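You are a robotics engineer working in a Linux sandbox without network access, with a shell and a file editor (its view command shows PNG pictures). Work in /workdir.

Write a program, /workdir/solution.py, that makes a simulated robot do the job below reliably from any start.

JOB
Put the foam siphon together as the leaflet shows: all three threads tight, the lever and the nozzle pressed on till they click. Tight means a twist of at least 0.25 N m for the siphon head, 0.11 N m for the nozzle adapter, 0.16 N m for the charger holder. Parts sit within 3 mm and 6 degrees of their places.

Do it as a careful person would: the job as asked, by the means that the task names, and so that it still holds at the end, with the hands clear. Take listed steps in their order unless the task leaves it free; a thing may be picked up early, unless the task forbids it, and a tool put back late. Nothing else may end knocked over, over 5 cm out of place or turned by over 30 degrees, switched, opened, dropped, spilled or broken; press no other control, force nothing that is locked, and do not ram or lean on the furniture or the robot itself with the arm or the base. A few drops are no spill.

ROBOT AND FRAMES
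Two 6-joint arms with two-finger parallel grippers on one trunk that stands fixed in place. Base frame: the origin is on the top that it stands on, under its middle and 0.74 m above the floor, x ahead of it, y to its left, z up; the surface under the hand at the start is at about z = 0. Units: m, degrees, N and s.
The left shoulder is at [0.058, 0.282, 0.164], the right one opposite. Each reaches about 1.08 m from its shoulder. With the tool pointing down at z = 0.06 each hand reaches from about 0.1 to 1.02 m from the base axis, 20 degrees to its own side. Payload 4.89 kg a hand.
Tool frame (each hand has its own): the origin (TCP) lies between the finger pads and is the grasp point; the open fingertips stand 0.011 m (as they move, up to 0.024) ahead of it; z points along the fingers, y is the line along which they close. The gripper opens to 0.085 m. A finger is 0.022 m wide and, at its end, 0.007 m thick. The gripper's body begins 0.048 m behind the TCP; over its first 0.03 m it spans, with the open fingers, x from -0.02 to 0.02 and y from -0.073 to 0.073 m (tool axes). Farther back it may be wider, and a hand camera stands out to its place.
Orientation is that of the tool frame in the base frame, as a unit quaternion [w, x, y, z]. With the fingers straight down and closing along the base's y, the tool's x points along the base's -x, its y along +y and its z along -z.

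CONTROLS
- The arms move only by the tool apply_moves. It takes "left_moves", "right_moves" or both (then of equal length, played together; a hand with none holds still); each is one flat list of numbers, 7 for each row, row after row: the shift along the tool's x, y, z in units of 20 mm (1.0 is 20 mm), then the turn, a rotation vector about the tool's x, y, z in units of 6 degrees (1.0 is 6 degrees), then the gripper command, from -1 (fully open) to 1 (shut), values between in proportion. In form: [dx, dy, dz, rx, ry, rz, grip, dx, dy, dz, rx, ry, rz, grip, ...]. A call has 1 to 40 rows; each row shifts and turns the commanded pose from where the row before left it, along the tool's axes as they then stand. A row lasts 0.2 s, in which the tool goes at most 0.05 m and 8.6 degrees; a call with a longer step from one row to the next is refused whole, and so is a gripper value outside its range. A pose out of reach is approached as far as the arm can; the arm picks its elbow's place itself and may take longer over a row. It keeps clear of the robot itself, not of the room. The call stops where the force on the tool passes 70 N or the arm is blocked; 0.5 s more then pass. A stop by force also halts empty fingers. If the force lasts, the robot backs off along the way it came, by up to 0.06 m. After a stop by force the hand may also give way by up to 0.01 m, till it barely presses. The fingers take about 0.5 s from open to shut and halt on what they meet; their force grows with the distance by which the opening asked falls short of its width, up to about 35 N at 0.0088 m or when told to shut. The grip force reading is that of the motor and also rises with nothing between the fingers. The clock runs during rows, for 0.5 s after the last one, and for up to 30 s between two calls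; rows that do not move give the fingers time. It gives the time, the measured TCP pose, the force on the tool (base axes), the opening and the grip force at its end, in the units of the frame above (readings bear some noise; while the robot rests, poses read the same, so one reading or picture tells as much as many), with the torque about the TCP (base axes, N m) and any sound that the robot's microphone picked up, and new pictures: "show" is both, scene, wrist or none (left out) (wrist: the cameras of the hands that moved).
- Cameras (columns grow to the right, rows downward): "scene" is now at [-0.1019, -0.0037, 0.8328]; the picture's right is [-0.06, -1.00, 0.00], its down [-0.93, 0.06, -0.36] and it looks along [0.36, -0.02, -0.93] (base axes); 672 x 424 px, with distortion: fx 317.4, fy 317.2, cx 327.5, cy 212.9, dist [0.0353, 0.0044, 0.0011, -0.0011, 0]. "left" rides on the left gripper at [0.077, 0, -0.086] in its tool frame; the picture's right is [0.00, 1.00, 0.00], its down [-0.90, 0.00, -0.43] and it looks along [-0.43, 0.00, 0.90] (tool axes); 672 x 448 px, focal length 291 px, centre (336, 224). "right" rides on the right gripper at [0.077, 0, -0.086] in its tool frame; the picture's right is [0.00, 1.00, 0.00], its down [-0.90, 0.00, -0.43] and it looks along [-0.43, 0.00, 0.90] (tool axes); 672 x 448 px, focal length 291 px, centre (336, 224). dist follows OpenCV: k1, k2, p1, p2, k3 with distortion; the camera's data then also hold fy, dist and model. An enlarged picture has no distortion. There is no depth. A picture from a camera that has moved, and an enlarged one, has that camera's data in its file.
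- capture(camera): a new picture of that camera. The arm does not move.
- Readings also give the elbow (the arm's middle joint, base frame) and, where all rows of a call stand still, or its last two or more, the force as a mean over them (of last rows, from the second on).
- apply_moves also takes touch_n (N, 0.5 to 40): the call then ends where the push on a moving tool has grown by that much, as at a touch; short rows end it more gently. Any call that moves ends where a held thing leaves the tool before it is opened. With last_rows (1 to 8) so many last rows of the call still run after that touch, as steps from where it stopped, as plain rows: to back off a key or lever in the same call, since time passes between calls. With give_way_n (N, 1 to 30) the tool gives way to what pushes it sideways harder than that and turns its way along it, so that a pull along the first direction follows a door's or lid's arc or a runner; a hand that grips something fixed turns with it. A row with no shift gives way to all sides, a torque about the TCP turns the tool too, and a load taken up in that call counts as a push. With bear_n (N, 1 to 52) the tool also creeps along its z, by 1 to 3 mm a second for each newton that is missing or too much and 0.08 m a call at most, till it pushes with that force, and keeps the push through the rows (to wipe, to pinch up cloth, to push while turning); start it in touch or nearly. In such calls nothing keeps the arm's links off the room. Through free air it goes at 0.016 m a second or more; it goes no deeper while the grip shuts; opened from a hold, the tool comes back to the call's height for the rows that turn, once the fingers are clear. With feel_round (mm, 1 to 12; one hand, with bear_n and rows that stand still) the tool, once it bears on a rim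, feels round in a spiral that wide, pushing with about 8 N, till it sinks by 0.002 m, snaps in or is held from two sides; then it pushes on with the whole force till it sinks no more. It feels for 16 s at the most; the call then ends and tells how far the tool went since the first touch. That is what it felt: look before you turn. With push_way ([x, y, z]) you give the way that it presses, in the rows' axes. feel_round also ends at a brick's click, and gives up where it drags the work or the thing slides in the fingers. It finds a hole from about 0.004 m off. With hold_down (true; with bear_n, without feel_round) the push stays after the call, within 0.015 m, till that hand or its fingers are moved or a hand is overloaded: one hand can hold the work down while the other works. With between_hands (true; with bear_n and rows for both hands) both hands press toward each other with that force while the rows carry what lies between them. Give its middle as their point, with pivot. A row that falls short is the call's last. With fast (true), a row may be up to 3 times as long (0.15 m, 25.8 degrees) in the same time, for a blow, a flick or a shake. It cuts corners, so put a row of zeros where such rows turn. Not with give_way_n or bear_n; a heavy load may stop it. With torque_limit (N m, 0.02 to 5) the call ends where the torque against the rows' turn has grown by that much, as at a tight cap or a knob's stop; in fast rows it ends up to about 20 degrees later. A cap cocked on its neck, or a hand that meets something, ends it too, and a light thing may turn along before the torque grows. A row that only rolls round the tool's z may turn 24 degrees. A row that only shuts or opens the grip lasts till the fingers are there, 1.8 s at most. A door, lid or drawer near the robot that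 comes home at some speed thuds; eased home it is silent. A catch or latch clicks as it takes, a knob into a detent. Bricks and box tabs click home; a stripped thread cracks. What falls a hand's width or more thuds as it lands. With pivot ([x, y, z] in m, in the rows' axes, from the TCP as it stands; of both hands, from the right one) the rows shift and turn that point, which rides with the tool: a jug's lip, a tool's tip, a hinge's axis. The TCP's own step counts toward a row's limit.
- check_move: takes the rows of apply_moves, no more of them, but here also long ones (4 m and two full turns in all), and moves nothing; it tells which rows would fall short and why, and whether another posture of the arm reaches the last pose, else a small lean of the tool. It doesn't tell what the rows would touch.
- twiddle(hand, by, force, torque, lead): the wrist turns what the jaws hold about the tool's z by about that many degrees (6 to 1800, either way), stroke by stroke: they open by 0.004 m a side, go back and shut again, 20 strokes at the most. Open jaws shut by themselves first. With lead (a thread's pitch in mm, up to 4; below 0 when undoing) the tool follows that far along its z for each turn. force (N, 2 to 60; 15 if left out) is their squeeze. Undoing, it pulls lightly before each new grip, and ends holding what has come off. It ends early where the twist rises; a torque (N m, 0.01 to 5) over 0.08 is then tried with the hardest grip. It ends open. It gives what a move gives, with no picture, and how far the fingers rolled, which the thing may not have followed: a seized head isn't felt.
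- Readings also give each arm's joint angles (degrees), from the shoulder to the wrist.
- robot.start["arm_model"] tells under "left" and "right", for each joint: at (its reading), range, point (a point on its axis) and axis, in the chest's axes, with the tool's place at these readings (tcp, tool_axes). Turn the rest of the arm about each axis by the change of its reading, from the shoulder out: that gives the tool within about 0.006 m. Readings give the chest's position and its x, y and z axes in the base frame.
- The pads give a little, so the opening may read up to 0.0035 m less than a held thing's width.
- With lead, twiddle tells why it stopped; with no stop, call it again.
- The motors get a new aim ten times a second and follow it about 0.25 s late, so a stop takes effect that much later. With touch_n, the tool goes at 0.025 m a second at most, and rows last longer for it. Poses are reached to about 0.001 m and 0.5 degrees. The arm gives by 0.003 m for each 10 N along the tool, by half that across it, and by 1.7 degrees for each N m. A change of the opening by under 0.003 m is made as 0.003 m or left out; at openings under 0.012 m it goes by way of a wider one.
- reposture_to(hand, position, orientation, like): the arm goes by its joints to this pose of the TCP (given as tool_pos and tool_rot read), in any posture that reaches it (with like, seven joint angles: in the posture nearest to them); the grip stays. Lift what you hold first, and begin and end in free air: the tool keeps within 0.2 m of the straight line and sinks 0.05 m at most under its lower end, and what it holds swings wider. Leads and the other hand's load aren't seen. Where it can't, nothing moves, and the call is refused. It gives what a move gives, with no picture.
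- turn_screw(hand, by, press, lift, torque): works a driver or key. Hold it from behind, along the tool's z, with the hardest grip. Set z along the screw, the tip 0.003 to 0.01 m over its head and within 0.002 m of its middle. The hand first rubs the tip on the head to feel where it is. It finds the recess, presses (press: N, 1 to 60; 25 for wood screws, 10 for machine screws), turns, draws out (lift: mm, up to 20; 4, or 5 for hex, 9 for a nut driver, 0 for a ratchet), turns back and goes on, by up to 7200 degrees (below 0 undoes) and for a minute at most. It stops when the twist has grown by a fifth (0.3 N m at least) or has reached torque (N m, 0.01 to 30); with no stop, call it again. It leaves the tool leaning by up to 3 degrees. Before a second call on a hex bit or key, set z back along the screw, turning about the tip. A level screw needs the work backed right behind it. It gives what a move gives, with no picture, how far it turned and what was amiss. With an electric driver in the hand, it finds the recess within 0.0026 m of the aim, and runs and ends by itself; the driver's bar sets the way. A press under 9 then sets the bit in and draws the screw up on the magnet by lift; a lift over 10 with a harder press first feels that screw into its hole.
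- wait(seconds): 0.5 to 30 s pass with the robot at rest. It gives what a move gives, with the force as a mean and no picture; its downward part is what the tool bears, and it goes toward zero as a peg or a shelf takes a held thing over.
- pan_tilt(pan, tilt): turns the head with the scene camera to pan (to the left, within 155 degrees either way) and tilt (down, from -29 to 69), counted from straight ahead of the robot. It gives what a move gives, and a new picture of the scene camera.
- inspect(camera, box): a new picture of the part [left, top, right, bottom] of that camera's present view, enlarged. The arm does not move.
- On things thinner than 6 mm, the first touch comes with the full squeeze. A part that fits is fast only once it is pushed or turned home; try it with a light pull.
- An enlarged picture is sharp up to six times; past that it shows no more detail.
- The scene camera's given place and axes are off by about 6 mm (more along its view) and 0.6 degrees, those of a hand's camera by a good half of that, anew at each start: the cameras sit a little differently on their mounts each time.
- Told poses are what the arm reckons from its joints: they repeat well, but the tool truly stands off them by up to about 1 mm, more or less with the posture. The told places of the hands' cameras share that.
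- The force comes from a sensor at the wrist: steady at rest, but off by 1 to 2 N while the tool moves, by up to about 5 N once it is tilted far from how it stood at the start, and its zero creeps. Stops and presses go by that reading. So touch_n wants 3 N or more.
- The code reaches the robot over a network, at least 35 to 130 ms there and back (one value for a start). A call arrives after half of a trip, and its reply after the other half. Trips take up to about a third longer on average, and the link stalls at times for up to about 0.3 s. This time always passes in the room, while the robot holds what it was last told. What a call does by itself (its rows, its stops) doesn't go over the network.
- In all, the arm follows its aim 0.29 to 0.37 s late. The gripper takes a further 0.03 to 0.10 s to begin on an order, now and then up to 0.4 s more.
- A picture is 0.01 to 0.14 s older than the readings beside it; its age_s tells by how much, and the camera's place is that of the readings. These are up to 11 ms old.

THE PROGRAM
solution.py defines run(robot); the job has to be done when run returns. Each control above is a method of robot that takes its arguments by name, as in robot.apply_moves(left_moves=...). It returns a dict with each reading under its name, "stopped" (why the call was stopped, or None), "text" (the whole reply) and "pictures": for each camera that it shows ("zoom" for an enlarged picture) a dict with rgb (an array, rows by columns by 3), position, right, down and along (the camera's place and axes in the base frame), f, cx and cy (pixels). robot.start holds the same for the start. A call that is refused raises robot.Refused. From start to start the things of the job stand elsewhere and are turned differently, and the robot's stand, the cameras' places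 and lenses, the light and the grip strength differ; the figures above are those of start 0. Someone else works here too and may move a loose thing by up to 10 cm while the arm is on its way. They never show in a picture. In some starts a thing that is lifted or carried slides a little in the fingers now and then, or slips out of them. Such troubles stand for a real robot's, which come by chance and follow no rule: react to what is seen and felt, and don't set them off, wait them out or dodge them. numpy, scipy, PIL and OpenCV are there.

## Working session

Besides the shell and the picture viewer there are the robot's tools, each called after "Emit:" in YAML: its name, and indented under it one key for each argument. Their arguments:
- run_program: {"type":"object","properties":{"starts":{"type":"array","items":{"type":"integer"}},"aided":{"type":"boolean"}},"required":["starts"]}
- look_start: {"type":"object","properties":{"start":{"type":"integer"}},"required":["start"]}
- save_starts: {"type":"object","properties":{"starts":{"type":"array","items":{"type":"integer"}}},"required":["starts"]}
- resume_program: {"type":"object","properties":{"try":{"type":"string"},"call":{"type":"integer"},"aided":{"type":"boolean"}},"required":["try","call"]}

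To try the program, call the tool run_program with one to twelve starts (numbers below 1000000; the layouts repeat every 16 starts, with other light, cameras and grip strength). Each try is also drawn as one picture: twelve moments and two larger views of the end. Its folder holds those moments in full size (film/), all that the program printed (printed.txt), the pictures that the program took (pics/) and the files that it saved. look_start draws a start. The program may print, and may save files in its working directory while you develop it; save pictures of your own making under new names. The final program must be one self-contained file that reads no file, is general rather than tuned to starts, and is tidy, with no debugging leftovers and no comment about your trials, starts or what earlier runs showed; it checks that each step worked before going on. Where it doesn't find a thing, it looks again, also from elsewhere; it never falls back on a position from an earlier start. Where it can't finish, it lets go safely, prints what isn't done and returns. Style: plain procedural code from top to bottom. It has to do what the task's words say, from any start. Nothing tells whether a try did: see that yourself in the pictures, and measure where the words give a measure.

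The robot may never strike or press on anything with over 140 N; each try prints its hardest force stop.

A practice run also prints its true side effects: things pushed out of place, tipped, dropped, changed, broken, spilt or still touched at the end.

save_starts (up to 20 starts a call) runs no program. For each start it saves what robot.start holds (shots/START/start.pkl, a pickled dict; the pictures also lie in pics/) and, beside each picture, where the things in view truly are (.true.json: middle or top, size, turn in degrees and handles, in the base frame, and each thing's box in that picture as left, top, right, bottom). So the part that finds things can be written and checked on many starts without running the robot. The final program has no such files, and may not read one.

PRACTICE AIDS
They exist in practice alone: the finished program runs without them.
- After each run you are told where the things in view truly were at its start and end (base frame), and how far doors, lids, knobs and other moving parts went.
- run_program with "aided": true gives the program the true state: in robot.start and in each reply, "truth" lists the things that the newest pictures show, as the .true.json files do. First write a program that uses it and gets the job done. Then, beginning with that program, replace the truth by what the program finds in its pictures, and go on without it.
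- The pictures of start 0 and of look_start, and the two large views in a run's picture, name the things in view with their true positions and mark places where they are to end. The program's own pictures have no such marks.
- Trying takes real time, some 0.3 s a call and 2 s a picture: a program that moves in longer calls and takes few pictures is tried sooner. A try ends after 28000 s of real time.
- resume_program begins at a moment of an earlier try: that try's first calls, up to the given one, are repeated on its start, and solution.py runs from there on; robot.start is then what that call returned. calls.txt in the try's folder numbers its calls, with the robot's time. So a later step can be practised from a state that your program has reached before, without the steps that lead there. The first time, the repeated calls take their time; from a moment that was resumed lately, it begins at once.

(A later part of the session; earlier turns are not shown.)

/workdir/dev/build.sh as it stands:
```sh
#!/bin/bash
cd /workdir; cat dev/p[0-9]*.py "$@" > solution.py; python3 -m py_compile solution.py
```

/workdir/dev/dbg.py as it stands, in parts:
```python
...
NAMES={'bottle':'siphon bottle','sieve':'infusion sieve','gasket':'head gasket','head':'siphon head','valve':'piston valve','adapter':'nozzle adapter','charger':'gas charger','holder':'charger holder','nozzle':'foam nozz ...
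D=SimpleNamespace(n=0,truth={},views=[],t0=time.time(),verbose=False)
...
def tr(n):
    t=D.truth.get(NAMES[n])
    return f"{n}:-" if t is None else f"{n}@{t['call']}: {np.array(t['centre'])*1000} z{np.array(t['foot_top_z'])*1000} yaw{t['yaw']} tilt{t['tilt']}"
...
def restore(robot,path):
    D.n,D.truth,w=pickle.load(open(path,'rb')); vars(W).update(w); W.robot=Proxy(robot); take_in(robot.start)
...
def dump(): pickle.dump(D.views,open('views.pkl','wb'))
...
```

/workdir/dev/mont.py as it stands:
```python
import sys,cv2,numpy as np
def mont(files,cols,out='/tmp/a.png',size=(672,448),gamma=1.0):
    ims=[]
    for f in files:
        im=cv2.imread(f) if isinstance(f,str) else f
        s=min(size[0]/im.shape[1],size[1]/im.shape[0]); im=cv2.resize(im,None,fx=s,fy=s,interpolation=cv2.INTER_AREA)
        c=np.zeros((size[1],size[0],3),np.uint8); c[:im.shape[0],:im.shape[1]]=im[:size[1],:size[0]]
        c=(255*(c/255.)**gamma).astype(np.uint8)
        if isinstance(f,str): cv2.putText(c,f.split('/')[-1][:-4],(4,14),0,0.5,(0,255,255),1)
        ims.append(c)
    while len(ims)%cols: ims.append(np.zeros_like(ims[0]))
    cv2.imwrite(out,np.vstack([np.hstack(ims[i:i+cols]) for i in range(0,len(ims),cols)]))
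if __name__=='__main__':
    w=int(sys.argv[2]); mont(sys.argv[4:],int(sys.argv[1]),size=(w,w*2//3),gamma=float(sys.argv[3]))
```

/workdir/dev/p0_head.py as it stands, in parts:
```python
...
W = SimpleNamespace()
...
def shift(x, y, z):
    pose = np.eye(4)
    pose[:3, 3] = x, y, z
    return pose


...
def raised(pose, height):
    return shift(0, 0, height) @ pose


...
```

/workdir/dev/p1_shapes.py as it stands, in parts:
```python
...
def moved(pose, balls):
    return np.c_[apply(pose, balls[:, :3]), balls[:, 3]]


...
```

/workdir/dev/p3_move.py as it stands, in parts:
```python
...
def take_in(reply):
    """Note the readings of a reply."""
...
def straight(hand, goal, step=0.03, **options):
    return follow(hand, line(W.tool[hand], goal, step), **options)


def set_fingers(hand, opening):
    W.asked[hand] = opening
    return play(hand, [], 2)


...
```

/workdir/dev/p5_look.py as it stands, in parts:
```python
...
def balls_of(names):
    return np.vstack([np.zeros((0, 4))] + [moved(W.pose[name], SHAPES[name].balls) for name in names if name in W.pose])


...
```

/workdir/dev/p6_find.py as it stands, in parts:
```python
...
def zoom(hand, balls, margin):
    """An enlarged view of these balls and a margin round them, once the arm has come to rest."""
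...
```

```bash
cd /workdir; cat dev/dbg.py dev/t1.py dev/off.py; ls
```

```text
# ---- development harness
import pickle, time, os, traceback
np.set_printoptions(precision=4, suppress=True, linewidth=160)
NAMES={'bottle':'siphon bottle','sieve':'infusion sieve','gasket':'head gasket','head':'siphon head','valve':'piston valve','adapter':'nozzle adapter','charger':'gas charger','holder':'charger holder','nozzle':'foam nozzle','lever':'siphon lever','black rack':'sieve rack','white rack':'charger rack','blue rack':'valve rack','leaflet':'siphon leaflet'}
D=SimpleNamespace(n=0,truth={},views=[],t0=time.time(),verbose=False)
class Proxy:
    def __init__(s,r): s.r=r; s.start=r.start; s.Refused=r.Refused
    def __getattr__(s,k):
        f=getattr(s.r,k)
        def g(**a):
            D.n+=1; r=f(**a)
            for t in r.get('truth',[]) or []: D.truth[t['name']]=dict(t,call=D.n)
            return r
        return g
def mm(p): return (untwist(p)*[1e3,1e3,1e3,57.3,57.3,57.3]).round(2)
def tr(n):
    t=D.truth.get(NAMES[n])
    return f"{n}:-" if t is None else f"{n}@{t['call']}: {np.array(t['centre'])*1000} z{np.array(t['foot_top_z'])*1000} yaw{t['yaw']} tilt{t['tilt']}"
def me(n): return f"{(middle_of(n)*1000).round(1)} z0={W.pose[n][2,3]*1000:.1f} yaw{heading(W.pose[n][:3,0]):.1f} tilt{angle(W.pose[n][:3,2],UP):.1f}"
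def extra(r=None):
    r=r or W.reply
    return ' | '.join(l for l in r['text'].split('\n') if not l.startswith(('left_','right_','chest','head pan','clock','left joints','right joints')))[:600]
def st(h,tag=''):
    r=W.reply; print(f"[{D.n}] {tag} {h} p={(W.tool[h][:3,3]*1000).round(1)} F={r[h+'_contact_force']} M={r[h+'_moment']} o={r[h+'_opening']*1000:.1f} g={r[h+'_gripper_force']} {extra()}")
def save(tag):
    take_in(W.robot.wait(seconds=0.5))
    pickle.dump((D.n,D.truth,{k:v for k,v in vars(W).items() if k not in('robot','reply')}),open(f'state_{tag}.pkl','wb')); print('saved',tag,'call',D.n,'clock',W.reply['clock'],'real',round(time.time()-D.t0))
def restore(robot,path):
    D.n,D.truth,w=pickle.load(open(path,'rb')); vars(W).update(w); W.robot=Proxy(robot); take_in(robot.start)
def closelook(h,n):
    V=close_views(h,balls_of([n]),0.02)
    B=balls_of(set(W.pose)-{n})
    p,m=pose_at(n,middle_of(n),V,SHAPES[n].rests[:3 if n=='lever' else 1],0.008)
    p,a=fit(SHAPES[n],p,V,(.003,.003,.003,6,6,6),FINE[:3],B); W.pose[n]=p
    D.views+=[(n,'close',p,V)]
    print('close',round(m,2),round(a,2),me(n),tr(n))
def fetch0(n,hands=HANDS):
    h,l,g=next(ways_to_pick(n,hands)); park(OTHER[h]); set_fingers(h,FULL_OPENING); closelook(h,n)
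    h,l,g=next(ways_to_pick(n,[h])); pick(h,n,l,g)
    g0=W.grip[h].copy(); a=grip_measured(h); print('  grip',round(a,2),mm(W.grip[h]@inverse(g0)),tr(n),me(n))
    while l:
        hand_over(h,l); h,l=OTHER[h],l-1
        g0=W.grip[h].copy(); a=grip_measured(h); print('  grip',round(a,2),mm(W.grip[h]@inverse(g0)),tr(n),me(n))
    return h
def goal_for(h,seat,spin): return seat@turn('z',spin)@inverse(W.grip[h])
def best_spin(h,seat,spins=range(0,360,15)):
    B=obstacles(h,W.built,PARKED); S=balls_of(W.built); res=[]
    for s in spins:
        g=goal_for(h,seat,s); q=joints_for(h,g)
        if q is None: continue
        gap=min(room(h,g,W.opening[h]+.008,np.vstack([B,S])),room(h,g@shift(-.04,0,-.07),W.opening[h],B))
        res.append((min(gap,.004)*1e5-abs(q[5]),s,gap))
    return max(res)[1]
def dump(): pickle.dump(D.views,open('views.pkl','wb'))
def peek(h,names,tilt=(50,60)):
    B=balls_of(W.built); B=B[B[:,2]>.12]
    view_from(h,B,0.19,tilt); v=zoom(h,B,0.01); D.views+=[('peek',list(W.built),{n:W.pose[n] for n in W.built},[v])]
    for n in names: print('   ',tr(n),'|',me(n))
def place0(h,n,holding,to=None):
    o=OTHER[h]; P=SEATS[n]
    if not holding: park(o)
    t0=time.time(); plans=work_plans(h,n,holding); spin,hold,stroke=plans[0]; print(n,'plans',len(plans),spin,stroke,round(time.time()-t0,1),'s',hold[:3,2].round(2),hold[2,3].round(3))
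    g=lambda z: on_axis(n,z,spin)@inverse(W.grip[h])
    travel(h,g(P.mouth)@ASIDE); siphon_measured(h)
    if holding: hold_bottle(o,hold); siphon_measured(h)
    g0=W.grip[h].copy(); a=grip_measured(h); print('  grip',round(a,2),mm(W.grip[h]@inverse(g0)),tr(n),me(n))
    straight(h,g(P.mouth+.012)); straight(h,g(P.mouth+.003))
    rel=lambda: mm(inverse(on_axis(n,0,spin))@W.pose[n])
    print('  above',rel())
    straight(h,g(P.rest-.004 if to is None else to),step=0.002,touch_n=4); st(h,'in'); print('  rel',rel())
    return spin,stroke
def release0(h,n):
    let_go(h,STROKE_ROOM); W.built.append(n); straight(h,W.tool[h]@BACK)
def unhold(o):
    set_fingers(o,FULL_OPENING); straight(o,W.tool[o]@BACK)
def rows(h,r,**k): return take_in(W.robot.apply_moves(**{h+'_moves':[float(x) for x in r]},**k))
def screw0(h,n,stroke,z,pitch,limit,rate=24,most=30):
    w=PINCHES[n][0].width; sw=stroke[0]-stroke[1]; total=0
    W.held[h]=None
    for i in range(most):
        set_fingers(h,w+STROKE_ROOM)
        goal=turning_tool(n,z,stroke[0]); 
        a=joints_for(h,goal)[5]-W.q[h][5]; back=-SIDE[h]*a
        rows(h,stroke_rows(h,back,24,0)) if abs(back)>2 else None
        straight(h,goal) if i==0 or miss(goal,W.tool[h])[0]>.001 or miss(goal,W.tool[h])[1]>2 else None
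        set_fingers(h,0); m0=W.reply[h+'_moment'][2]; q0=W.q[h][5]
        r=rows(h,stroke_rows(h,sw,rate,pitch*sw/360),torque_limit=limit); d=abs(W.q[h][5]-q0); total+=d; z-=pitch*d/360
        st(h,f's{i} {total:.0f} z{z*1000:.1f} m0={m0}')
        if r['stopped']: break
    return z
def run(robot):
    try: run1(robot)
    finally: dump()
def run1(robot):
    restore(robot,'/workdir/runs/012_start0/state_sieve.pkl'); D.n=87
    h='right'; W.asked[h]=.0582; n='gasket'; down=raised(W.tool[h],-.0075)
    B=balls_of([n]); z=lambda: np.mean(D.truth[NAMES[n]]['foot_top_z'])*1000
    for ask,step in ((.0440,.003),(.0437,.003),(.0434,.003),(.0431,.003),(.0428,.003),(.0437,.013),(.0434,.013),(.0431,.013),(.0428,.013),(.0422,.013)):
        set_fingers(h,.058); straight(h,down,step=.004)
        set_fingers(h,ask); o=W.opening[h]; g=W.reply[h+'_gripper_force']; z0=W.tool[h][2,3]
        straight(h,raised(W.tool[h],.0119),step=step); s=W.reply['stopped']; zoom(h,moved(shift(0,0,.005),B),.015); a=z()
        take_in(W.robot.wait(seconds=3)); zoom(h,moved(shift(0,0,.005),B),.015); b=z()
        print(f"ask {ask} step {step} o {o*1000:.1f} g {g} -> {W.opening[h]*1000:.1f} g {W.reply[h+'_gripper_force']} slid {(W.tool[h][2,3]-z0)*1000-a+22.5:.1f} then {a-b:.1f}",bool(s),tr(n))
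        straight(h,raised(W.tool[h],.0235-b/1000),step=.003)
        if D.truth[NAMES[n]]['tilt']>12: break
import pickle,sys,glob,time,os
os.chdir('/workdir'); sys.path.insert(0,'dev')
from mont import mont
for f in sorted(glob.glob('dev/p[0-9]*.py')): exec(compile(open(f).read(),f,'exec'))
np.set_printoptions(precision=4,suppress=True,linewidth=160)
def fake(start=0):
    s=pickle.load(open(f'shots/{start}/start.pkl','rb')); begin(SimpleNamespace(start=s))
def mkview(h,T,p,opening=0.085):
    W.tool[h]=T; W.opening[h]=opening; return make_view(h,p)
def load_survey(d):
    o,t=pickle.load(open(d+'/out.pkl','rb')); fake()
    return [mkview(h,T,p) for h,T,p in o if h in HANDS],[mkview(h[:-1],T,p) for h,T,p in o if h not in HANDS],t
def draw(view,shape,pose,spacing=0.0007,blockers=None,gamma=0.8,im=None,up=1,col=None):
    if im is None:
        im=(255*(view.rgb[:,:,::-1]/255)**gamma).astype('uint8').copy()
        if up!=1: im=cv2.resize(im,None,fx=up,fy=up,interpolation=cv2.INTER_CUBIC)
    P,T,w=outline(shape,pose,view,spacing,blockers)
    for u,k in zip((project(view,apply(pose,P))+.5)*up-.5,w): cv2.circle(im,tuple((u*16).astype(int)),12,col or ((0,0,255) if k>.6 else (0,255,0)),-1,cv2.LINE_AA,4)
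    return im
def mm(p): return (untwist(p)*[1e3,1e3,1e3,57.3,57.3,57.3]).round(2)
NAMES={'bottle':'siphon bottle','sieve':'infusion sieve','gasket':'head gasket','head':'siphon head','valve':'piston valve','adapter':'nozzle adapter','charger':'gas charger','holder':'charger holder','nozzle':'foam nozzle','lever':'siphon lever','black rack':'sieve rack','white rack':'charger rack','blue rack':'valve rack','leaflet':'siphon leaflet'}
def survey_of(k):
    d=glob.glob(f'runs/00[89]_start{k}')[0]; V,pads,t=pickle.load(open(d+'/out.pkl','rb')); fake(k)
    for v in V:
        W.q=v.q; w=make_view(v.hand,dict(position=v.told[:3,3],right=v.told[:3,0],down=v.told[:3,1],along=v.told[:3,2],rgb=v.rgb,f=v.f,cx=v.middle[0]+.5,cy=v.middle[1]+.5))
        v.tool,v.robot=w.tool,w.robot
    c=f'/tmp/mountc{k}.pkl'
    if not os.path.exists(c):
        for h in HANDS:
            for v in pads[h]: v.tool=np.eye(4)
            print('cal',k,h,round(true_camera(h,pads[h]),2),mm(inverse(W.told_mount[h])@W.mount[h]))
        pickle.dump(W.mount,open(c,'wb'))
    W.mount=pickle.load(open(c,'rb')); W.q={h:PARKED for h in HANDS}; W.tool={h:link_frames(h,PARKED)[-1] for h in HANDS}
    return V,{n:t[v] for n,v in NAMES.items() if v in t}
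def layout(k):
    fake(k); W.pose,W.mount,W.table_colour,t=pickle.load(open(f'dev/cache/layout{k}.pkl','rb'))
    W.q={h:PARKED.copy() for h in HANDS}; W.tool={h:link_frames(h,PARKED)[-1] for h in HANDS}
    return t
__pycache__
dev
pics
runs
shots
solution.py
start0
```

```bash
cd /workdir; for r in 012 013 014 015 017 018 019 020 021; do echo "== $r"; cut -c1-230 runs/${r}_start0/printed.txt | head -40; done | head -230
```

```text
== 012
close 0.87 0.78 [379.8 202.8  17.7] z0=-0.3 yaw-0.0 tilt0.2 sieve@49: [380. 203.  18.] z[ 0. 36.] yaw-84.0 tilt0
  hover sieve 0.61 [-0.21 -0.49  0.82 -0.66  0.03  0.  ]
[55] down right p=[379.9 202.6  53.2] F=[-0.4, -0.1, 0.4] M=[0.01, -0.03, 0.02] o=44.5 g=0.1  right joints allow a turn about the tool's z of: [180.0, -160.0]
[56] shut right p=[379.9 202.6  53.4] F=[-0.6, -0.4, 0.6] M=[0.01, -0.06, 0.01] o=29.6 g=34.6  right joints allow a turn about the tool's z of: [180.0, -160.0]
[57] up right p=[379.4 202.6 112.9] F=[0.1, -0.4, -0.5] M=[0.04, 0.03, 0.0] o=29.6 g=34.2  right joints allow a turn about the tool's z of: [180.0, -160.0]
  grip 0.54 [-0.65 -0.2   0.6   0.01 -0.44 -0.  ] sieve@59: [380. 203.  78.] z[60. 96.] yaw-84.0 tilt0 [379.8 203.2  77.4] z0=59.4 yaw-0.0 tilt0.1
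  siphon 0.77 [-0.24 -0.11 -0.08 -0.1   0.06 -0.04]
bottle@62: [295.  43.  73.] z[  0. 146.] yaw-170.0 tilt0 [294.7  43.1  72.9] z0=-0.1 yaw-0.0 tilt0.1
  grip 0.58 [ 0.06 -0.01 -0.33 -0.08  0.46 -0.  ] sieve@64: [323.  72. 214.] z[196. 232.] yaw-98.0 tilt0 [323.3  71.6 214.1] z0=196.1 yaw-14.9 tilt0.6
[66] above right p=[294.3  42.7 202.8] F=[0.0, -0.5, 0.5] M=[0.06, 0.01, 0.01] o=29.6 g=35.2  right joints allow a turn about the tool's z of: [170.0, -170.0]
[294.7  43.2 167.6] z0=149.6 yaw-15.0 tilt0.1
saved sieve_above call 67 clock 150.6 real 47
[68] in right p=[294.   42.8 175.5] F=[-0.3, -0.2, 0.7] M=[0.03, -0.04, 0.02] o=29.6 g=34.6 stopped in row 17 (right hand): the force on the tool changed by as much as was asked; the commanded pose now lies on the row's line, as f
[294.8  43.5 140.3] z0=122.3 yaw-15.0 tilt0.6
    bottle@73: [295.  43.  73.] z[  0. 146.] yaw-170.0 tilt0 | [294.7  43.1  72.9] z0=-0.1 yaw-0.0 tilt0.1
    sieve@73: [295.  43. 140.] z[122. 158.] yaw-98.0 tilt0 | [294.8  43.5 140.3] z0=122.3 yaw-15.0 tilt0.6
saved sieve call 74 clock 163.2 real 55
close 0.95 0.8 [240.5 149.7  22.4] z0=19.9 yaw0.1 tilt1.6 gasket@81: [240. 150.  23.] z[20. 25.] yaw90.0 tilt0
  hover gasket 0.77 [-0.68  0.11  0.77  1.6   0.24 -0.  ]
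[87] down right p=[239.6 149.3  42.6] F=[0.0, -0.5, 0.6] M=[0.05, 0.02, 0.03] o=58.3 g=0.1  right joints allow a turn about the tool's z of: [170.0, -170.0]
[88] shut right p=[239.6 149.3  42.5] F=[-0.4, -0.6, 0.7] M=[0.06, -0.04, 0.03] o=44.5 g=5.6  right joints allow a turn about the tool's z of: [170.0, -170.0]
[89] up right p=[239.6 149.8  98.1] F=[-0.5, -0.5, 0.3] M=[0.04, -0.03, 0.0] o=42.4 g=0.0 stopped in row 3 (right hand): the held thing left the tool; the commanded pose is now the measured one right joints allow a turn about the 
  grip 0.05 [-7.11  0.27  0.75 -0.05  0.45 -0.  ] gasket@91: [240. 149.  22.] z[19. 26.] yaw91.0 tilt2 [243.  156.6  78.4] z0=75.9 yaw0.1 tilt0.3
  siphon 0.7 [-0.04  0.03 -0.56  0.04 -0.06  0.2 ]
bottle@94: [295.  43.  73.] z[  0. 146.] yaw-170.0 tilt0 [294.6  43.1  72.4] z0=-0.6 yaw0.2 tilt0.1
  grip 0.07 [ 0.16  0.07 -3.31 -0.21 -1.71 -0.01] gasket@96: [240. 149.  22.] z[19. 26.] yaw91.0 tilt2 [314.2  77.7 214.6] z0=212.1 yaw0.2 tilt1.7
[98] above right p=[291.1  36.6 181.1] F=[-0.1, -0.9, 0.3] M=[0.1, -0.01, 0.03] o=42.4 g=0.0  right joints allow a turn about the tool's z of: [180.0, -160.0]
[294.5  43.3 164.4] z0=161.9 yaw-0.2 tilt0.1
saved gasket_above call 99 clock 199.9 real 79
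[100] in right p=[291.3  37.  169.6] F=[0.6, -0.5, 0.9] M=[0.06, 0.07, 0.04] o=42.4 g=0.3 stopped in row 9 (right hand): the force on the tool changed by as much as was asked; the commanded pose now lies on the row's line, as far 
[294.6  43.7 152.9] z0=150.4 yaw0.1 tilt0.2
    bottle@105: [295.  43.  73.] z[  0. 146.] yaw-170.0 tilt0 | [294.6  43.1  72.4] z0=-0.6 yaw0.2 tilt0.1
    sieve@105: [295.  43. 140.] z[122. 158.] yaw-98.0 tilt0 | [294.6  43.5 139.8] z0=121.8 yaw-14.8 tilt0.7
    gasket@105: [240. 149.  22.] z[19. 26.] yaw91.0 tilt2 | [294.6  43.7 152.9] z0=150.4 yaw0.1 tilt0.2
saved gasket call 106 clock 211.1 real 87
close 0.82 0.74 [ 86.9 147.9  27.9] z0=-0.1 yaw38.5 tilt0.1 head@113: [ 87. 148.  28.] z[ 0. 56.] yaw38.0 tilt0
  hover head 0.59 [ 0.15  0.58  0.    0.18 -0.47 -0.18]
[119] down right p=[ 86.7 148.7  29.5] F=[-0.2, -0.5, 0.5] M=[0.04, 0.0, 0.04] o=72.4 g=0.1  right joints allow a turn about the tool's z of: [170.0, -180.0]
[120] shut right p=[ 86.7 148.6  29.6] F=[-0.1, 0.0, 0.7] M=[-0.04, 0.0, 0.03] o=57.2 g=34.8  right joints allow a turn about the tool's z of: [170.0, -180.0]
[121] up right p=[ 86.7 148.1  89.8] F=[-0.6, -0.1, -1.5] M=[-0.01, -0.06, 0.01] o=57.2 g=35.0  right joints allow a turn about the tool's z of: [170.0, -180.0]
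== 013
[88] ask0.042 right p=[239.5 149.3  42.7] F=[-0.3, -0.7, 1.0] M=[0.08, -0.02, 0.03] o=44.5 g=5.8  
gasket@90: [240. 150.  23.] z[20. 26.] yaw91.0 tilt1
[91] ask0.039 right p=[239.4 149.3  42.8] F=[-0.2, -0.3, 0.9] M=[0.03, -0.01, 0.03] o=44.5 g=15.5  
gasket@93: [240. 150.  23.] z[20. 26.] yaw91.0 tilt1
[94] ask0.035 right p=[239.4 149.3  42.8] F=[-0.3, -0.8, 1.1] M=[0.09, -0.01, 0.04] o=44.5 g=33.7  
gasket@96: [240. 150.  23.] z[20. 26.] yaw91.0 tilt1
[97] ask0 right p=[239.5 149.3  42.8] F=[-0.3, -0.7, 1.3] M=[0.07, -0.01, 0.02] o=44.5 g=32.9  
gasket@99: [240. 150.  23.] z[20. 26.] yaw91.0 tilt1
[100] up right p=[239.6 150.   46.5] F=[-0.4, -0.7, 0.1] M=[0.07, -0.02, 0.01] o=42.8 g=35.5  
gasket@102: [240. 150.  25.] z[22. 28.] yaw91.0 tilt1
[103] up right p=[239.6 150.   50.2] F=[-0.2, -0.5, 0.2] M=[0.06, 0.0, 0.02] o=10.4 g=34.7 stopped in row 4 (right hand): the held thing left the tool; the commanded pose is now the measured one stopped in row 4 (right hand): the 
gasket@105: [252. 143.  22.] z[ 3. 40.] yaw87.0 tilt31
[106] up right p=[239.3 150.1  54.6] F=[-0.3, -0.4, 0.2] M=[0.02, -0.01, 0.02] o=10.8 g=34.8  
gasket@108: [252. 143.  25.] z[ 7. 44.] yaw86.0 tilt32
[109] up right p=[239.4 149.7 114.1] F=[0.0, 0.0, 0.1] M=[-0.03, 0.02, 0.01] o=10.8 g=35.0  
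gasket@110: [252. 143.  85.] z[ 67. 103.] yaw86.0 tilt32
[111] x right p=[239.4 149.7 114. ] F=[-0.5, 0.2, 0.4] M=[-0.06, -0.04, 0.0] o=10.8 g=34.2  
[112] x right p=[239.4 149.7 114. ] F=[-0.2, -0.2, -0.1] M=[-0.01, 0.0, 0.01] o=10.8 g=34.0  
[113] x right p=[239.4 149.7 114. ] F=[-0.1, -0.2, -0.2] M=[-0.01, 0.01, 0.01] o=10.8 g=34.5  
[114] x right p=[238.9 148.8 114.2] F=[-0.2, 0.3, 0.0] M=[-0.07, 0.01, 0.0] o=5.1 g=32.0  
[115] x right p=[238.9 148.8 114.1] F=[-0.1, 0.2, 0.2] M=[-0.06, 0.02, 0.0] o=5.1 g=32.7  
[116] x right p=[238.9 148.8 114.1] F=[-0.1, 0.2, 0.2] M=[-0.06, 0.02, 0.0] o=5.1 g=32.5  
[117] 0 right p=[238.9 148.8 114.1] F=[-0.2, 0.4, 0.0] M=[-0.07, -0.01, 0.0] o=5.1 g=32.0  
[118] 0 right p=[238.9 148.8 114.1] F=[-0.4, 0.1, 0.2] M=[-0.05, -0.02, 0.0] o=5.1 g=32.0  
== 014
[88] ask right p=[239.5 149.3  42.7] F=[-0.4, -0.6, 0.7] M=[0.06, -0.04, 0.03] o=44.5 g=8.5 
[89] up right p=[239.3 149.4  43.7] F=[-0.2, -0.5, 0.8] M=[0.04, -0.01, 0.02] o=44.5 g=8.8 
[90] up right p=[239.3 149.4  43.7] F=[-0.4, -0.8, 0.7] M=[0.09, -0.04, 0.03] o=44.5 g=8.2 
[91] up right p=[239.4 149.3  44.6] F=[-0.4, -0.5, 0.5] M=[0.04, -0.04, 0.0] o=44.5 g=8.2 
[92] up right p=[239.4 149.3  44.6] F=[-0.4, -0.7, 0.7] M=[0.06, -0.04, 0.02] o=44.5 g=8.5 
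[93] up right p=[239.3 149.2  45.5] F=[-0.3, -0.3, 0.7] M=[0.02, -0.02, 0.01] o=44.5 g=8.4 
[94] up right p=[239.2 149.4  46.5] F=[-0.3, 0.1, 0.7] M=[-0.04, -0.02, 0.0] o=44.5 g=7.7 
[95] up right p=[239.2 149.3  46.5] F=[-0.3, -0.4, 0.3] M=[0.04, -0.02, 0.01] o=44.5 g=8.7 
gasket@97: [240. 150.  25.] z[22. 28.] yaw91.0 tilt0
[98] up right p=[239.6 150.2  51.7] F=[0.1, -0.3, 0.1] M=[0.03, 0.04, 0.0] o=41.2 g=0.1 stopped in row 3 (right hand): the held thing left the tool; the commanded pose is now the measured one
0.7143075866447255 [ 0.77 -1.28 31.37 -2.85 -1.5  -0.01] gasket@100: [240. 149.  22.] z[18. 27.] yaw91.0 tilt4 [240.6 148.9  22.9] z0=20.4 yaw59.8 tilt3.3
  siphon 0.69 [ 0.08  0.02 -0.19  0.07 -0.02  0.33]
0.12034926391428225 [ 4.34 -0.68 27.37 -3.48 -2.1  -0.03] gasket@105: [240. 149.  22.] z[18. 27.] yaw91.0 tilt4 [318.9  71.7 212.9] z0=210.4 yaw45.1 tilt1.0
[107] above right p=[297.4  48.9 189.8] F=[0.1, -0.4, 0.6] M=[0.03, 0.03, 0.02] o=41.2 g=0.1 
[295.2  43.4 165.2] z0=162.7 yaw45.1 tilt0.3
[108] in right p=[296.1  48.2 173.2] F=[0.2, -0.8, 1.0] M=[0.09, 0.05, 0.03] o=41.2 g=0.0 
[294.   42.8 148.6] z0=146.1 yaw45.1 tilt0.2
    bottle@113: [295.  43.  73.] z[  0. 146.] yaw-170.0 tilt0 | [294.8  43.1  72.7] z0=-0.3 yaw0.3 tilt0.0
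    sieve@113: [295.  43. 140.] z[122. 158.] yaw-98.0 tilt0 | [294.8  43.4 140.2] z0=122.2 yaw-14.6 tilt0.7
    gasket@113: [240. 149.  22.] z[18. 27.] yaw91.0 tilt4 | [294.   42.8 148.6] z0=146.1 yaw45.1 tilt0.2
saved gasket call 114 clock 220.7 real 29
close 0.86 0.75 [ 87.1 148.   28.2] z0=0.2 yaw38.2 tilt0.3 head@121: [ 87. 148.  28.] z[ 0. 56.] yaw38.0 tilt0
  hover head 0.61 [-0.16  0.69 -0.35  0.65 -0.31  0.1 ]
[127] down right p=[ 87.2 148.1  29.7] F=[-0.8, -0.2, 0.3] M=[0.01, -0.1, 0.02] o=72.4 g=0.1 
[128] shut right p=[ 87.1 148.1  29.9] F=[-0.3, -0.3, 0.7] M=[0.05, 0.03, 0.04] o=57.6 g=34.1 
[129] up right p=[ 87.3 148.3  89.5] F=[-0.5, -0.1, -1.1] M=[-0.02, -0.03, -0.01] o=57.6 g=35.1 
  grip 0.61 [-0.18 -0.45 -0.46  0.02  0.2   0.28] head@131: [ 87. 148.  88.] z[ 60. 116.] yaw38.0 tilt0 [ 87.3 148.3  87.8] z0=59.8 yaw38.0 tilt0.3
  siphon 0.65 [-0.4   0.27 -0.59  0.02  0.08  1.29]
[138] at bottle left p=[288.   45.8  85. ] F=[-2.5, 0.1, 0.9] M=[0.03, -0.09, 0.0] o=85.1 g=0.0 
[139] holds left p=[287.7  45.9  85.3] F=[-2.6, 0.0, 4.4] M=[0.09, -0.23, 0.1] o=58.0 g=35.1 
  siphon 0.61 [ 0.16 -0.11 -0.05  0.03  0.02  0.96]
[145] above right p=[294.6  43.  189.9] F=[-0.2, -0.3, -1.2] M=[0.0, 0.0, 0.04] o=57.6 g=34.8 
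[294.6  43.  188.4] z0=160.4 yaw14.8 tilt0.2
[146] in right p=[295.   43.7 169.7] F=[0.0, 0.2, 1.2] M=[0.05, 0.05, 0.05] o=57.6 g=35.1 stopped in row 14 (right hand): the force on the tool changed by as much as was asked; the commanded pose now lies on the row's line, as far
[295.   43.7 168.2] z0=140.2 yaw15.1 tilt0.1
saved head_in call 147 clock 284.9 real 111
[148] tw 68s right p=[297.   42.2 160. ] F=[8.3, -8.4, -0.5] M=[0.09, 0.23, 0.19] o=83.2 g=0.0 fingers rolled: 360.0 | strokes: 6
head@150: [292.  45. 167.] z[138. 195.] yaw17.0 tilt1 bottle@150: [293.  44.  74.] z[  0. 147.] yaw-170.0 tilt1
[151] tw 65s right p=[297.1  41.3 161.4] F=[10.4, -4.0, -5.3] M=[-0.09, -0.17, 0.06] o=82.8 g=0.0 fingers rolled: 360.0 | strokes: 5
head@153: [289.  45. 166.] z[137. 195.] yaw15.0 tilt1 bottle@153: [291.  45.  75.] z[  1. 149.] yaw-170.0 tilt1
== 015
[91] ask right p=[239.4 149.4  42.8] F=[-0.3, -0.7, 0.7] M=[0.07, -0.02, 0.04] o=44.5 g=11.4 
[94] up right p=[239.3 149.4  45.3] F=[-0.3, -0.2, 0.6] M=[0.02, -0.02, 0.03] o=44.1 g=10.6 
gasket@96: [240. 150.  25.] z[22. 28.] yaw91.0 tilt0
[97] up right p=[239.5 150.5  48.4] F=[-0.4, 0.0, 0.1] M=[-0.03, -0.04, -0.01] o=40.5 g=0.1 stopped in row 6 (right hand): the held thing left the tool; the commanded pose is now the measured one
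gasket@99: [241. 149.  22.] z[17. 27.] yaw91.0 tilt4
[100] up right p=[239.6 150.1  51.5] F=[0.0, -0.1, -0.1] M=[-0.01, 0.01, 0.0] o=40.5 g=0.1 
gasket@102: [241. 149.  22.] z[17. 27.] yaw91.0 tilt4
[105] ask right p=[239.1 149.5  42.5] F=[0.0, -0.1, 0.5] M=[-0.01, 0.01, 0.03] o=40.5 g=0.2 
[108] up right p=[239.1 149.4  46. ] F=[-0.3, 0.0, 0.3] M=[-0.03, -0.03, 0.02] o=40.5 g=0.1 
gasket@110: [247. 149.  20.] z[ 7. 34.] yaw88.0 tilt28
[111] up right p=[239.2 149.3  49. ] F=[-0.4, -0.3, 0.3] M=[0.01, -0.04, 0.01] o=40.5 g=0.2 
gasket@113: [247. 149.  20.] z[ 7. 34.] yaw88.0 tilt28
[114] up right p=[239.1 149.4  51.3] F=[-0.1, 0.0, 0.4] M=[-0.04, -0.01, 0.01] o=40.5 g=0.0 
gasket@116: [247. 149.  20.] z[ 7. 34.] yaw88.0 tilt28
== 017
close 0.75 0.83 [240.4 150.3  22.9] z0=20.4 yaw-0.2 tilt1.2 gasket@96: [240. 150.  22.] z[19. 25.] yaw90.0 tilt1
  hover gasket 0.81 [-0.21  0.06 -0.08  0.26 -0.79  0.  ]
[102] down right p=[240.4 150.8  38.8] F=[-0.2, -0.3, 0.8] M=[0.01, 0.0, 0.02] o=58.3 g=0.1 
[103] shut right p=[240.4 150.8  39. ] F=[-0.3, -0.1, 1.3] M=[0.0, -0.01, 0.02] o=44.5 g=13.9 
[104] up right p=[240.4 151.3  98.3] F=[-0.2, -0.3, 0.0] M=[0.02, 0.01, 0.01] o=39.1 g=0.1 stopped in row 3 (right hand): the held thing left the tool; the commanded pose is now the measured one
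  grip 0.06 [-0.13 -0.08 -1.83 -0.04  2.33 -0.  ] gasket@106: [240. 151.  22.] z[19. 26.] yaw89.0 tilt2 [239.9 150.5  83.9] z0=81.5 yaw-0.2 tilt2.9
close 0.19 0.85 [239.8 151.5  22.3] z0=19.8 yaw-0.2 tilt2.6 gasket@113: [240. 151.  22.] z[19. 26.] yaw89.0 tilt2
  hover gasket 0.81 [-0.11  0.03  0.25  0.12  0.56 -0.  ]
[119] down right p=[239.4 151.9  38.6] F=[-0.4, -0.2, 0.9] M=[0.01, -0.05, 0.02] o=58.3 g=0.1 
[120] shut right p=[239.4 151.9  38.7] F=[-0.5, -0.3, 1.4] M=[0.01, -0.04, 0.03] o=44.5 g=14.8 
[121] up right p=[238.  154.1  98.6] F=[-0.1, -0.5, 0.5] M=[0.05, 0.02, 0.02] o=39.1 g=0.0 stopped in row 3 (right hand): the held thing left the tool; the commanded pose is now the measured one
  grip 0.07 [-0.72  1.12 -8.89 -0.49 -0.69 -0.01] gasket@123: [240. 152.  22.] z[18. 27.] yaw88.0 tilt5 [237.6 155.6  91.1] z0=88.6 yaw-0.2 tilt1.5
== 018
[90] ask right p=[240.1 149.7  36.7] F=[-0.2, -0.1, 1.2] M=[-0.02, 0.01, 0.02] o=44.5 g=11.0 
[95] up right p=[239.8 149.7  37.5] F=[0.0, -0.4, 0.7] M=[0.03, 0.02, 0.02] o=44.5 g=11.1 
gasket@95: [240. 150.  24.] z[21. 26.] yaw90.0 tilt0
[98] up right p=[239.8 149.8  38.7] F=[-0.3, -0.5, 0.5] M=[0.04, -0.03, 0.02] o=44.5 g=11.0 
gasket@98: [240. 150.  25.] z[22. 27.] yaw90.0 tilt0
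[101] up right p=[240.  149.7  39.6] F=[-0.4, -0.5, 0.7] M=[0.03, -0.05, 0.02] o=44.5 g=11.4 
gasket@101: [240. 150.  25.] z[22. 27.] yaw90.0 tilt0
[104] up right p=[240.2 149.6  41.2] F=[-0.3, -0.1, 0.2] M=[-0.01, -0.04, 0.01] o=44.5 g=11.4 
gasket@104: [240. 150.  25.] z[22. 28.] yaw90.0 tilt0
[107] up right p=[239.9 149.9  42.2] F=[-0.2, -0.1, 0.0] M=[-0.01, -0.02, 0.01] o=44.5 g=12.1 
gasket@107: [240. 150.  25.] z[22. 28.] yaw90.0 tilt0
[110] up right p=[239.9 149.6  43.2] F=[-0.5, -0.3, 0.4] M=[0.03, -0.07, 0.0] o=44.5 g=11.3 
gasket@110: [240. 150.  25.] z[22. 27.] yaw90.0 tilt0
[113] up right p=[240.  149.6  44.8] F=[-0.3, 0.0, 0.1] M=[-0.02, -0.03, 0.0] o=43.5 g=9.8 
gasket@113: [240. 150.  25.] z[22. 28.] yaw90.0 tilt0
[116] up right p=[239.9 149.7  45.8] F=[-0.2, 0.1, 0.1] M=[-0.03, -0.02, -0.01] o=44.5 g=12.1 
gasket@116: [240. 150.  25.] z[22. 27.] yaw90.0 tilt0
== 019
[90] ask 0.0425 0.001 right p=[240.3 149.4  32.4] F=[-0.5, -0.9, 0.7] M=[0.1, -0.07, 0.02] o=44.1 g=4.5 
[93] up right p=[240.6 149.8  37. ] F=[-0.3, 0.0, -0.1] M=[-0.02, -0.02, 0.02] o=44.5 g=4.8 
gasket@93: [241. 150.  25.] z[21. 28.] yaw91.0 tilt2
[96] up right p=[240.5 149.8  40.9] F=[-0.3, 0.2, 0.2] M=[-0.06, -0.02, 0.0] o=44.5 g=5.1 
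gasket@96: [241. 150.  25.] z[21. 28.] yaw91.0 tilt2
[100] ask 0.04 0.004 right p=[239.7 149.9  33. ] F=[-0.4, -0.1, 1.0] M=[-0.01, -0.02, 0.03] o=44.1 g=12.0 
[103] up right p=[239.7 149.9  37.5] F=[-0.2, -0.5, 0.0] M=[0.03, -0.01, 0.01] o=44.5 g=12.6 
gasket@103: [240. 151.  25.] z[21. 29.] yaw91.0 tilt3
[106] up right p=[239.8 149.8  41.3] F=[0.2, -0.2, 0.3] M=[0.01, 0.05, 0.02] o=44.1 g=11.4 
gasket@106: [240. 151.  25.] z[22. 29.] yaw91.0 tilt3
[110] ask 0.034 0.001 right p=[240.6 149.3  32.9] F=[0.5, 0.1, 1.3] M=[-0.02, 0.01, 0.02] o=44.5 g=30.2 
[113] up right p=[240.  149.5  37.4] F=[-0.2, 0.1, 0.7] M=[-0.05, -0.01, 0.02] o=44.1 g=32.6 
gasket@113: [240. 150.  25.] z[21. 30.] yaw88.0 tilt3
[116] up right p=[240.  149.4  41.3] F=[0.0, -0.1, 0.0] M=[-0.01, 0.01, 0.01] o=41.6 g=20.3 
gasket@116: [240. 150.  25.] z[22. 29.] yaw88.0 tilt2
[120] ask 0 0.001 right p=[240.4 150.   32.8] F=[0.1, -0.5, 1.0] M=[0.04, 0.02, 0.01] o=44.5 g=35.0 
[123] up right p=[240.2 149.9  36.9] F=[-0.3, -0.2, 0.1] M=[0.0, 0.0, 0.01] o=43.1 g=35.3 
gasket@123: [240. 150.  26.] z[21. 30.] yaw87.0 tilt4
[126] up right p=[240.  149.8  40.7] F=[-0.5, -0.3, -1.7] M=[-0.02, 0.0, 0.01] o=33.6 g=34.7 
gasket@126: [240. 150.  27.] z[23. 31.] yaw86.0 tilt3
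[130] ask 0 0.01 right p=[239.9 150.   32.8] F=[-0.1, -0.6, 0.5] M=[0.08, -0.02, 0.04] o=44.1 g=34.9 
[133] up right p=[239.9 149.9  37.1] F=[0.2, -0.7, 0.0] M=[0.07, 0.04, 0.02] o=44.1 g=34.7 
gasket@133: [240. 150.  25.] z[22. 29.] yaw84.0 tilt2
[136] up right p=[240.1 150.3  44.5] F=[0.1, 0.4, 6.1] M=[0.03, 0.2, 0.13] o=25.6 g=34.3 
gasket@136: [239. 148.  28.] z[25. 30.] yaw75.0 tilt0
== 020
ask 0.0437 step 0.001 o 44.5 g 0.1 -> 44.5 g 0.0 tip 40.7 False gasket@93: [240. 150.  45.] z[42. 48.] yaw93.0 tilt1
   relaxed 0.0412 0.0 gasket@96: [241. 150.  22.] z[19. 25.] yaw94.0 tilt1
ask 0.0432 step 0.03 o 44.5 g 1.9 -> 43.5 g 0.3 tip 40.4 False gasket@102: [240. 150.  48.] z[44. 52.] yaw94.0 tilt3
   relaxed 0.0405 0.1 gasket@105: [243. 146.  21.] z[ 4. 38.] yaw90.0 tilt29
ask 0.0425 step 0.03 o 42.4 g 0.0 -> 42.4 g 0.1 tip 40.5 False gasket@111: [259. 146.  29.] z[ 2. 57.] yaw60.0 tilt90
ask 0.04 step 0.03 o 40.5 g 0.1 -> 40.5 g 0.0 tip 40.6 False gasket@117: [258. 147.  30.] z[ 2. 57.] yaw59.0 tilt90
ask 0.036 step 0.03 o 38.8 g 6.7 -> 38.4 g 5.5 tip 39.9 False gasket@123: [259. 149.  57.] z[33. 82.] yaw58.0 tilt88
   relaxed 0.0412 0.1 gasket@126: [240. 142.  21.] z[ 5. 36.] yaw97.0 tilt28
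ask 0.036 step 0.01 o 41.2 g 14.0 -> 40.9 g 16.2 tip 40.9 False gasket@132: [239. 146.  52.] z[35. 70.] yaw88.0 tilt29
   relaxed 0.0416 0.0 gasket@135: [241. 147.  21.] z[ 8. 33.] yaw111.0 tilt28
ask 0.036 step 0.004 o 43.1 g 20.7 -> 36.5 g 0.7 tip 24.7 True gasket@141: [238. 147.  29.] z[15. 42.] yaw118.0 tilt26
== 021
ask 0.044 step 0.003 o 44.5 g 0.1 -> 44.5 g 0.0 slid 13.2 then 0.0 False gasket@96: [243. 154.  21.] z[ 4. 38.] yaw100.0 tilt28
```

```bash
cd /workdir; cat > dev/t1.py <<'E'
def run1(robot):
    restore(robot,'/workdir/runs/012_start0/state_sieve.pkl'); D.n=87
    h='right'; W.asked[h]=.0582; n='gasket'; down=raised(W.tool[h],-.0075)
    B=balls_of([n]); z=lambda: np.mean(D.truth[NAMES[n]]['foot_top_z'])*1000
    for ask,step in ((.0431,.04),(.0434,.04),(.0428,.04),(.0424,.04),(.0431,.01),(.0428,.01),(.0420,.04),(.0410,.04)):
        set_fingers(h,.058); straight(h,down,step=.004)
        set_fingers(h,ask); o=W.opening[h]; g=W.reply[h+'_gripper_force']; z0=W.tool[h][2,3]
        straight(h,raised(W.tool[h],.0299),step=step); s=W.reply['stopped']; zoom(h,moved(shift(0,0,.02),B),.02); a=z()
        take_in(W.robot.wait(seconds=3)); zoom(h,moved(shift(0,0,.02),B),.02); b=z()
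        print(f"ask {ask} step {step} o {o*1000:.1f} g {g} -> {W.opening[h]*1000:.1f} g {W.reply[h+'_gripper_force']} slid {(W.tool[h][2,3]-z0)*1000-a+22.5:.1f} then {a-b:.1f}",bool(s),tr(n))
        if b>26: straight(h,raised(W.tool[h],.0235-b/1000),step=.003)
        if D.truth[NAMES[n]]['tilt']>12: break
E
dev/build.sh dev/dbg.py dev/t1.py
```

```text
(no output)
```

Emit:
resume_program:
  try: "016_start0"
  call: 87
  aided: true

```text
start 0: the program crashed; ended at 188 s after 0 calls; force stops 0; side effects: none; picture: runs/022_start0/film.png
truly, at the start (base frame, m): siphon bottle middle [0.295, 0.043, 0.073], turned -170.0 degrees; infusion sieve middle [0.38, 0.203, 0.018], turned -84.0 degrees; head gasket middle [0.24, 0.15, 0.023], turned 90.0 degrees; piston valve middle [0.178, 0.19, 0.012], turned 179.0 degrees; gas charger middle [0.144, -0.162, 0.033], turned 38.0 degrees; siphon head middle [0.087, 0.148, 0.028], turned 38.0 degrees; nozzle adapter middle [0.205, -0.216, 0.011], turned 28.0 degrees; siphon lever middle [0.406, 0.116, 0.008], turned -36.0 degrees; charger holder middle [0.161, 0.053, 0.015], turned -117.0 degrees; foam nozzle middle [0.111, -0.018, 0.008], turned 63.0 degrees; siphon leaflet middle [0.587, 0.032, 0.133], turned -90.0 degrees; gun valve middle [0.347, -0.401, 0.029], turned 90.0 degrees
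truly, at the end (base frame, m): siphon bottle middle [0.295, 0.043, 0.073], turned -170.0 degrees; head gasket middle [0.24, 0.15, 0.023], turned 90.0 degrees; piston valve middle [0.178, 0.19, 0.012], turned 179.0 degrees; siphon head middle [0.087, 0.148, 0.028], turned 38.0 degrees; siphon lever middle [0.406, 0.116, 0.008], turned -36.0 degrees; sieve rack middle [0.28, 0.195, 0.017], turned -90.0 degrees; siphon leaflet middle [0.587, 0.032, 0.133], turned -90.0 degrees
Traceback (most recent call last):
KeyError: 'run'
```

```bash
cd /workdir; cat >> dev/dbg.py <<'E'
def run(robot):
    try: run1(robot)
    finally: dump()
E
dev/build.sh dev/dbg.py dev/t1.py
```

```text
(no output)
```

Emit:
resume_program:
  try: "016_start0"
  call: 87
  aided: true

```text
start 0: the program ran to its end; ended at 213 s after 19 calls; force stops 0; side effects: none; picture: runs/023_start0/film.png
truly, at the start (base frame, m): siphon bottle middle [0.295, 0.043, 0.073], turned -170.0 degrees; infusion sieve middle [0.38, 0.203, 0.018], turned -84.0 degrees; head gasket middle [0.24, 0.15, 0.023], turned 90.0 degrees; piston valve middle [0.178, 0.19, 0.012], turned 179.0 degrees; gas charger middle [0.144, -0.162, 0.033], turned 38.0 degrees; siphon head middle [0.087, 0.148, 0.028], turned 38.0 degrees; nozzle adapter middle [0.205, -0.216, 0.011], turned 28.0 degrees; siphon lever middle [0.406, 0.116, 0.008], turned -36.0 degrees; charger holder middle [0.161, 0.053, 0.015], turned -117.0 degrees; foam nozzle middle [0.111, -0.018, 0.008], turned 63.0 degrees; siphon leaflet middle [0.587, 0.032, 0.133], turned -90.0 degrees; gun valve middle [0.347, -0.401, 0.029], turned 90.0 degrees
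truly, at the end (base frame, m): siphon bottle middle [0.295, 0.043, 0.073], turned -170.0 degrees; head gasket middle [0.242, 0.154, 0.021], turned 106.0 degrees; piston valve middle [0.178, 0.19, 0.012], turned 179.0 degrees; siphon head middle [0.087, 0.148, 0.028], turned 38.0 degrees; siphon lever middle [0.406, 0.116, 0.008], turned -36.0 degrees; sieve rack middle [0.279, 0.195, 0.017], turned -90.0 degrees; siphon leaflet middle [0.587, 0.032, 0.133], turned -90.0 degrees
ask 0.0431 step 0.04 o 44.1 g 1.7 -> 43.5 g 0.3 slid 3.8 then 0.0 False gasket@96: [241. 150.  48.] z[45. 51.] yaw91.0 tilt2
ask 0.0434 step 0.04 o 44.1 g 0.1 -> 44.1 g 0.0 slid 30.5 then 0.0 False gasket@106: [242. 154.  21.] z[ 4. 39.] yaw106.0 tilt30
```

```bash
cd /workdir; sed -i 's/for ask,step in (.*):/for ask,step in ((.0427,.04),(.0423,.04),(.0419,.04),(.0413,.04),(.0405,.04),(.0390,.04)):/' dev/t1.py; dev/build.sh dev/dbg.py dev/t1.py
```

```text
(no output)
```

Emit:
resume_program:
  try: "016_start0"
  call: 87
  aided: true

```text
start 0: the program ran to its end; ended at 227 s after 29 calls; force stops 0; side effects: fs gasket is still touched; picture: runs/024_start0/film.png
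truly, at the start (base frame, m): siphon bottle middle [0.295, 0.043, 0.073], turned -170.0 degrees; infusion sieve middle [0.38, 0.203, 0.018], turned -84.0 degrees; head gasket middle [0.24, 0.15, 0.023], turned 90.0 degrees; piston valve middle [0.178, 0.19, 0.012], turned 179.0 degrees; gas charger middle [0.144, -0.162, 0.033], turned 38.0 degrees; siphon head middle [0.087, 0.148, 0.028], turned 38.0 degrees; nozzle adapter middle [0.205, -0.216, 0.011], turned 28.0 degrees; siphon lever middle [0.406, 0.116, 0.008], turned -36.0 degrees; charger holder middle [0.161, 0.053, 0.015], turned -117.0 degrees; foam nozzle middle [0.111, -0.018, 0.008], turned 63.0 degrees; siphon leaflet middle [0.587, 0.032, 0.133], turned -90.0 degrees; gun valve middle [0.347, -0.401, 0.029], turned 90.0 degrees
truly, at the end (base frame, m): siphon bottle middle [0.295, 0.043, 0.073], turned -170.0 degrees; head gasket middle [0.24, 0.151, 0.024], turned 94.0 degrees; piston valve middle [0.178, 0.19, 0.012], turned 179.0 degrees; siphon head middle [0.087, 0.148, 0.028], turned 38.0 degrees; siphon lever middle [0.406, 0.116, 0.008], turned -36.0 degrees; sieve rack middle [0.277, 0.196, 0.017], turned -91.0 degrees; siphon leaflet middle [0.587, 0.032, 0.133], turned -90.0 degrees
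ask 0.0427 step 0.04 o 44.1 g 4.5 -> 42.4 g 0.3 slid 5.3 then 0.0 False gasket@96: [241. 150.  46.] z[43. 50.] yaw91.0 tilt2
ask 0.0423 step 0.04 o 44.5 g 3.7 -> 42.8 g 0.1 slid 30.5 then 0.0 True gasket@106: [242. 151.  22.] z[16. 28.] yaw92.0 tilt8
ask 0.0419 step 0.04 o 44.1 g 4.6 -> 42.0 g 0.9 slid 3.1 then 0.0 True gasket@115: [240. 151.  49.] z[41. 58.] yaw94.0 tilt16
```

```bash
cd /workdir; ls runs/024_start0/pics runs/023_start0/pics runs/020_start0/pics | head -60; python3 dev/mont.py 3 600 0.45 $(ls runs/020_start0/pics/*.png | head -9)
```

```text
runs/020_start0/pics:
121_zoom.json
121_zoom.png
124_zoom.json
124_zoom.png
131_zoom.json
131_zoom.png
134_zoom.json
134_zoom.png
140_zoom.json
140_zoom.png
147_zoom.json
147_zoom.png
154_zoom.json
154_zoom.png
157_zoom.json
157_zoom.png
164_zoom.json
164_zoom.png
167_zoom.json
167_zoom.png
173_zoom.json
173_zoom.png

runs/023_start0/pics:
120_zoom.json
120_zoom.png
124_zoom.json
124_zoom.png
132_zoom.json
132_zoom.png
135_zoom.json
135_zoom.png

runs/024_start0/pics:
120_zoom.json
120_zoom.png
124_zoom.json
124_zoom.png
131_zoom.json
131_zoom.png
135_zoom.json
135_zoom.png
141_zoom.json
141_zoom.png
145_zoom.json
145_zoom.png
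```

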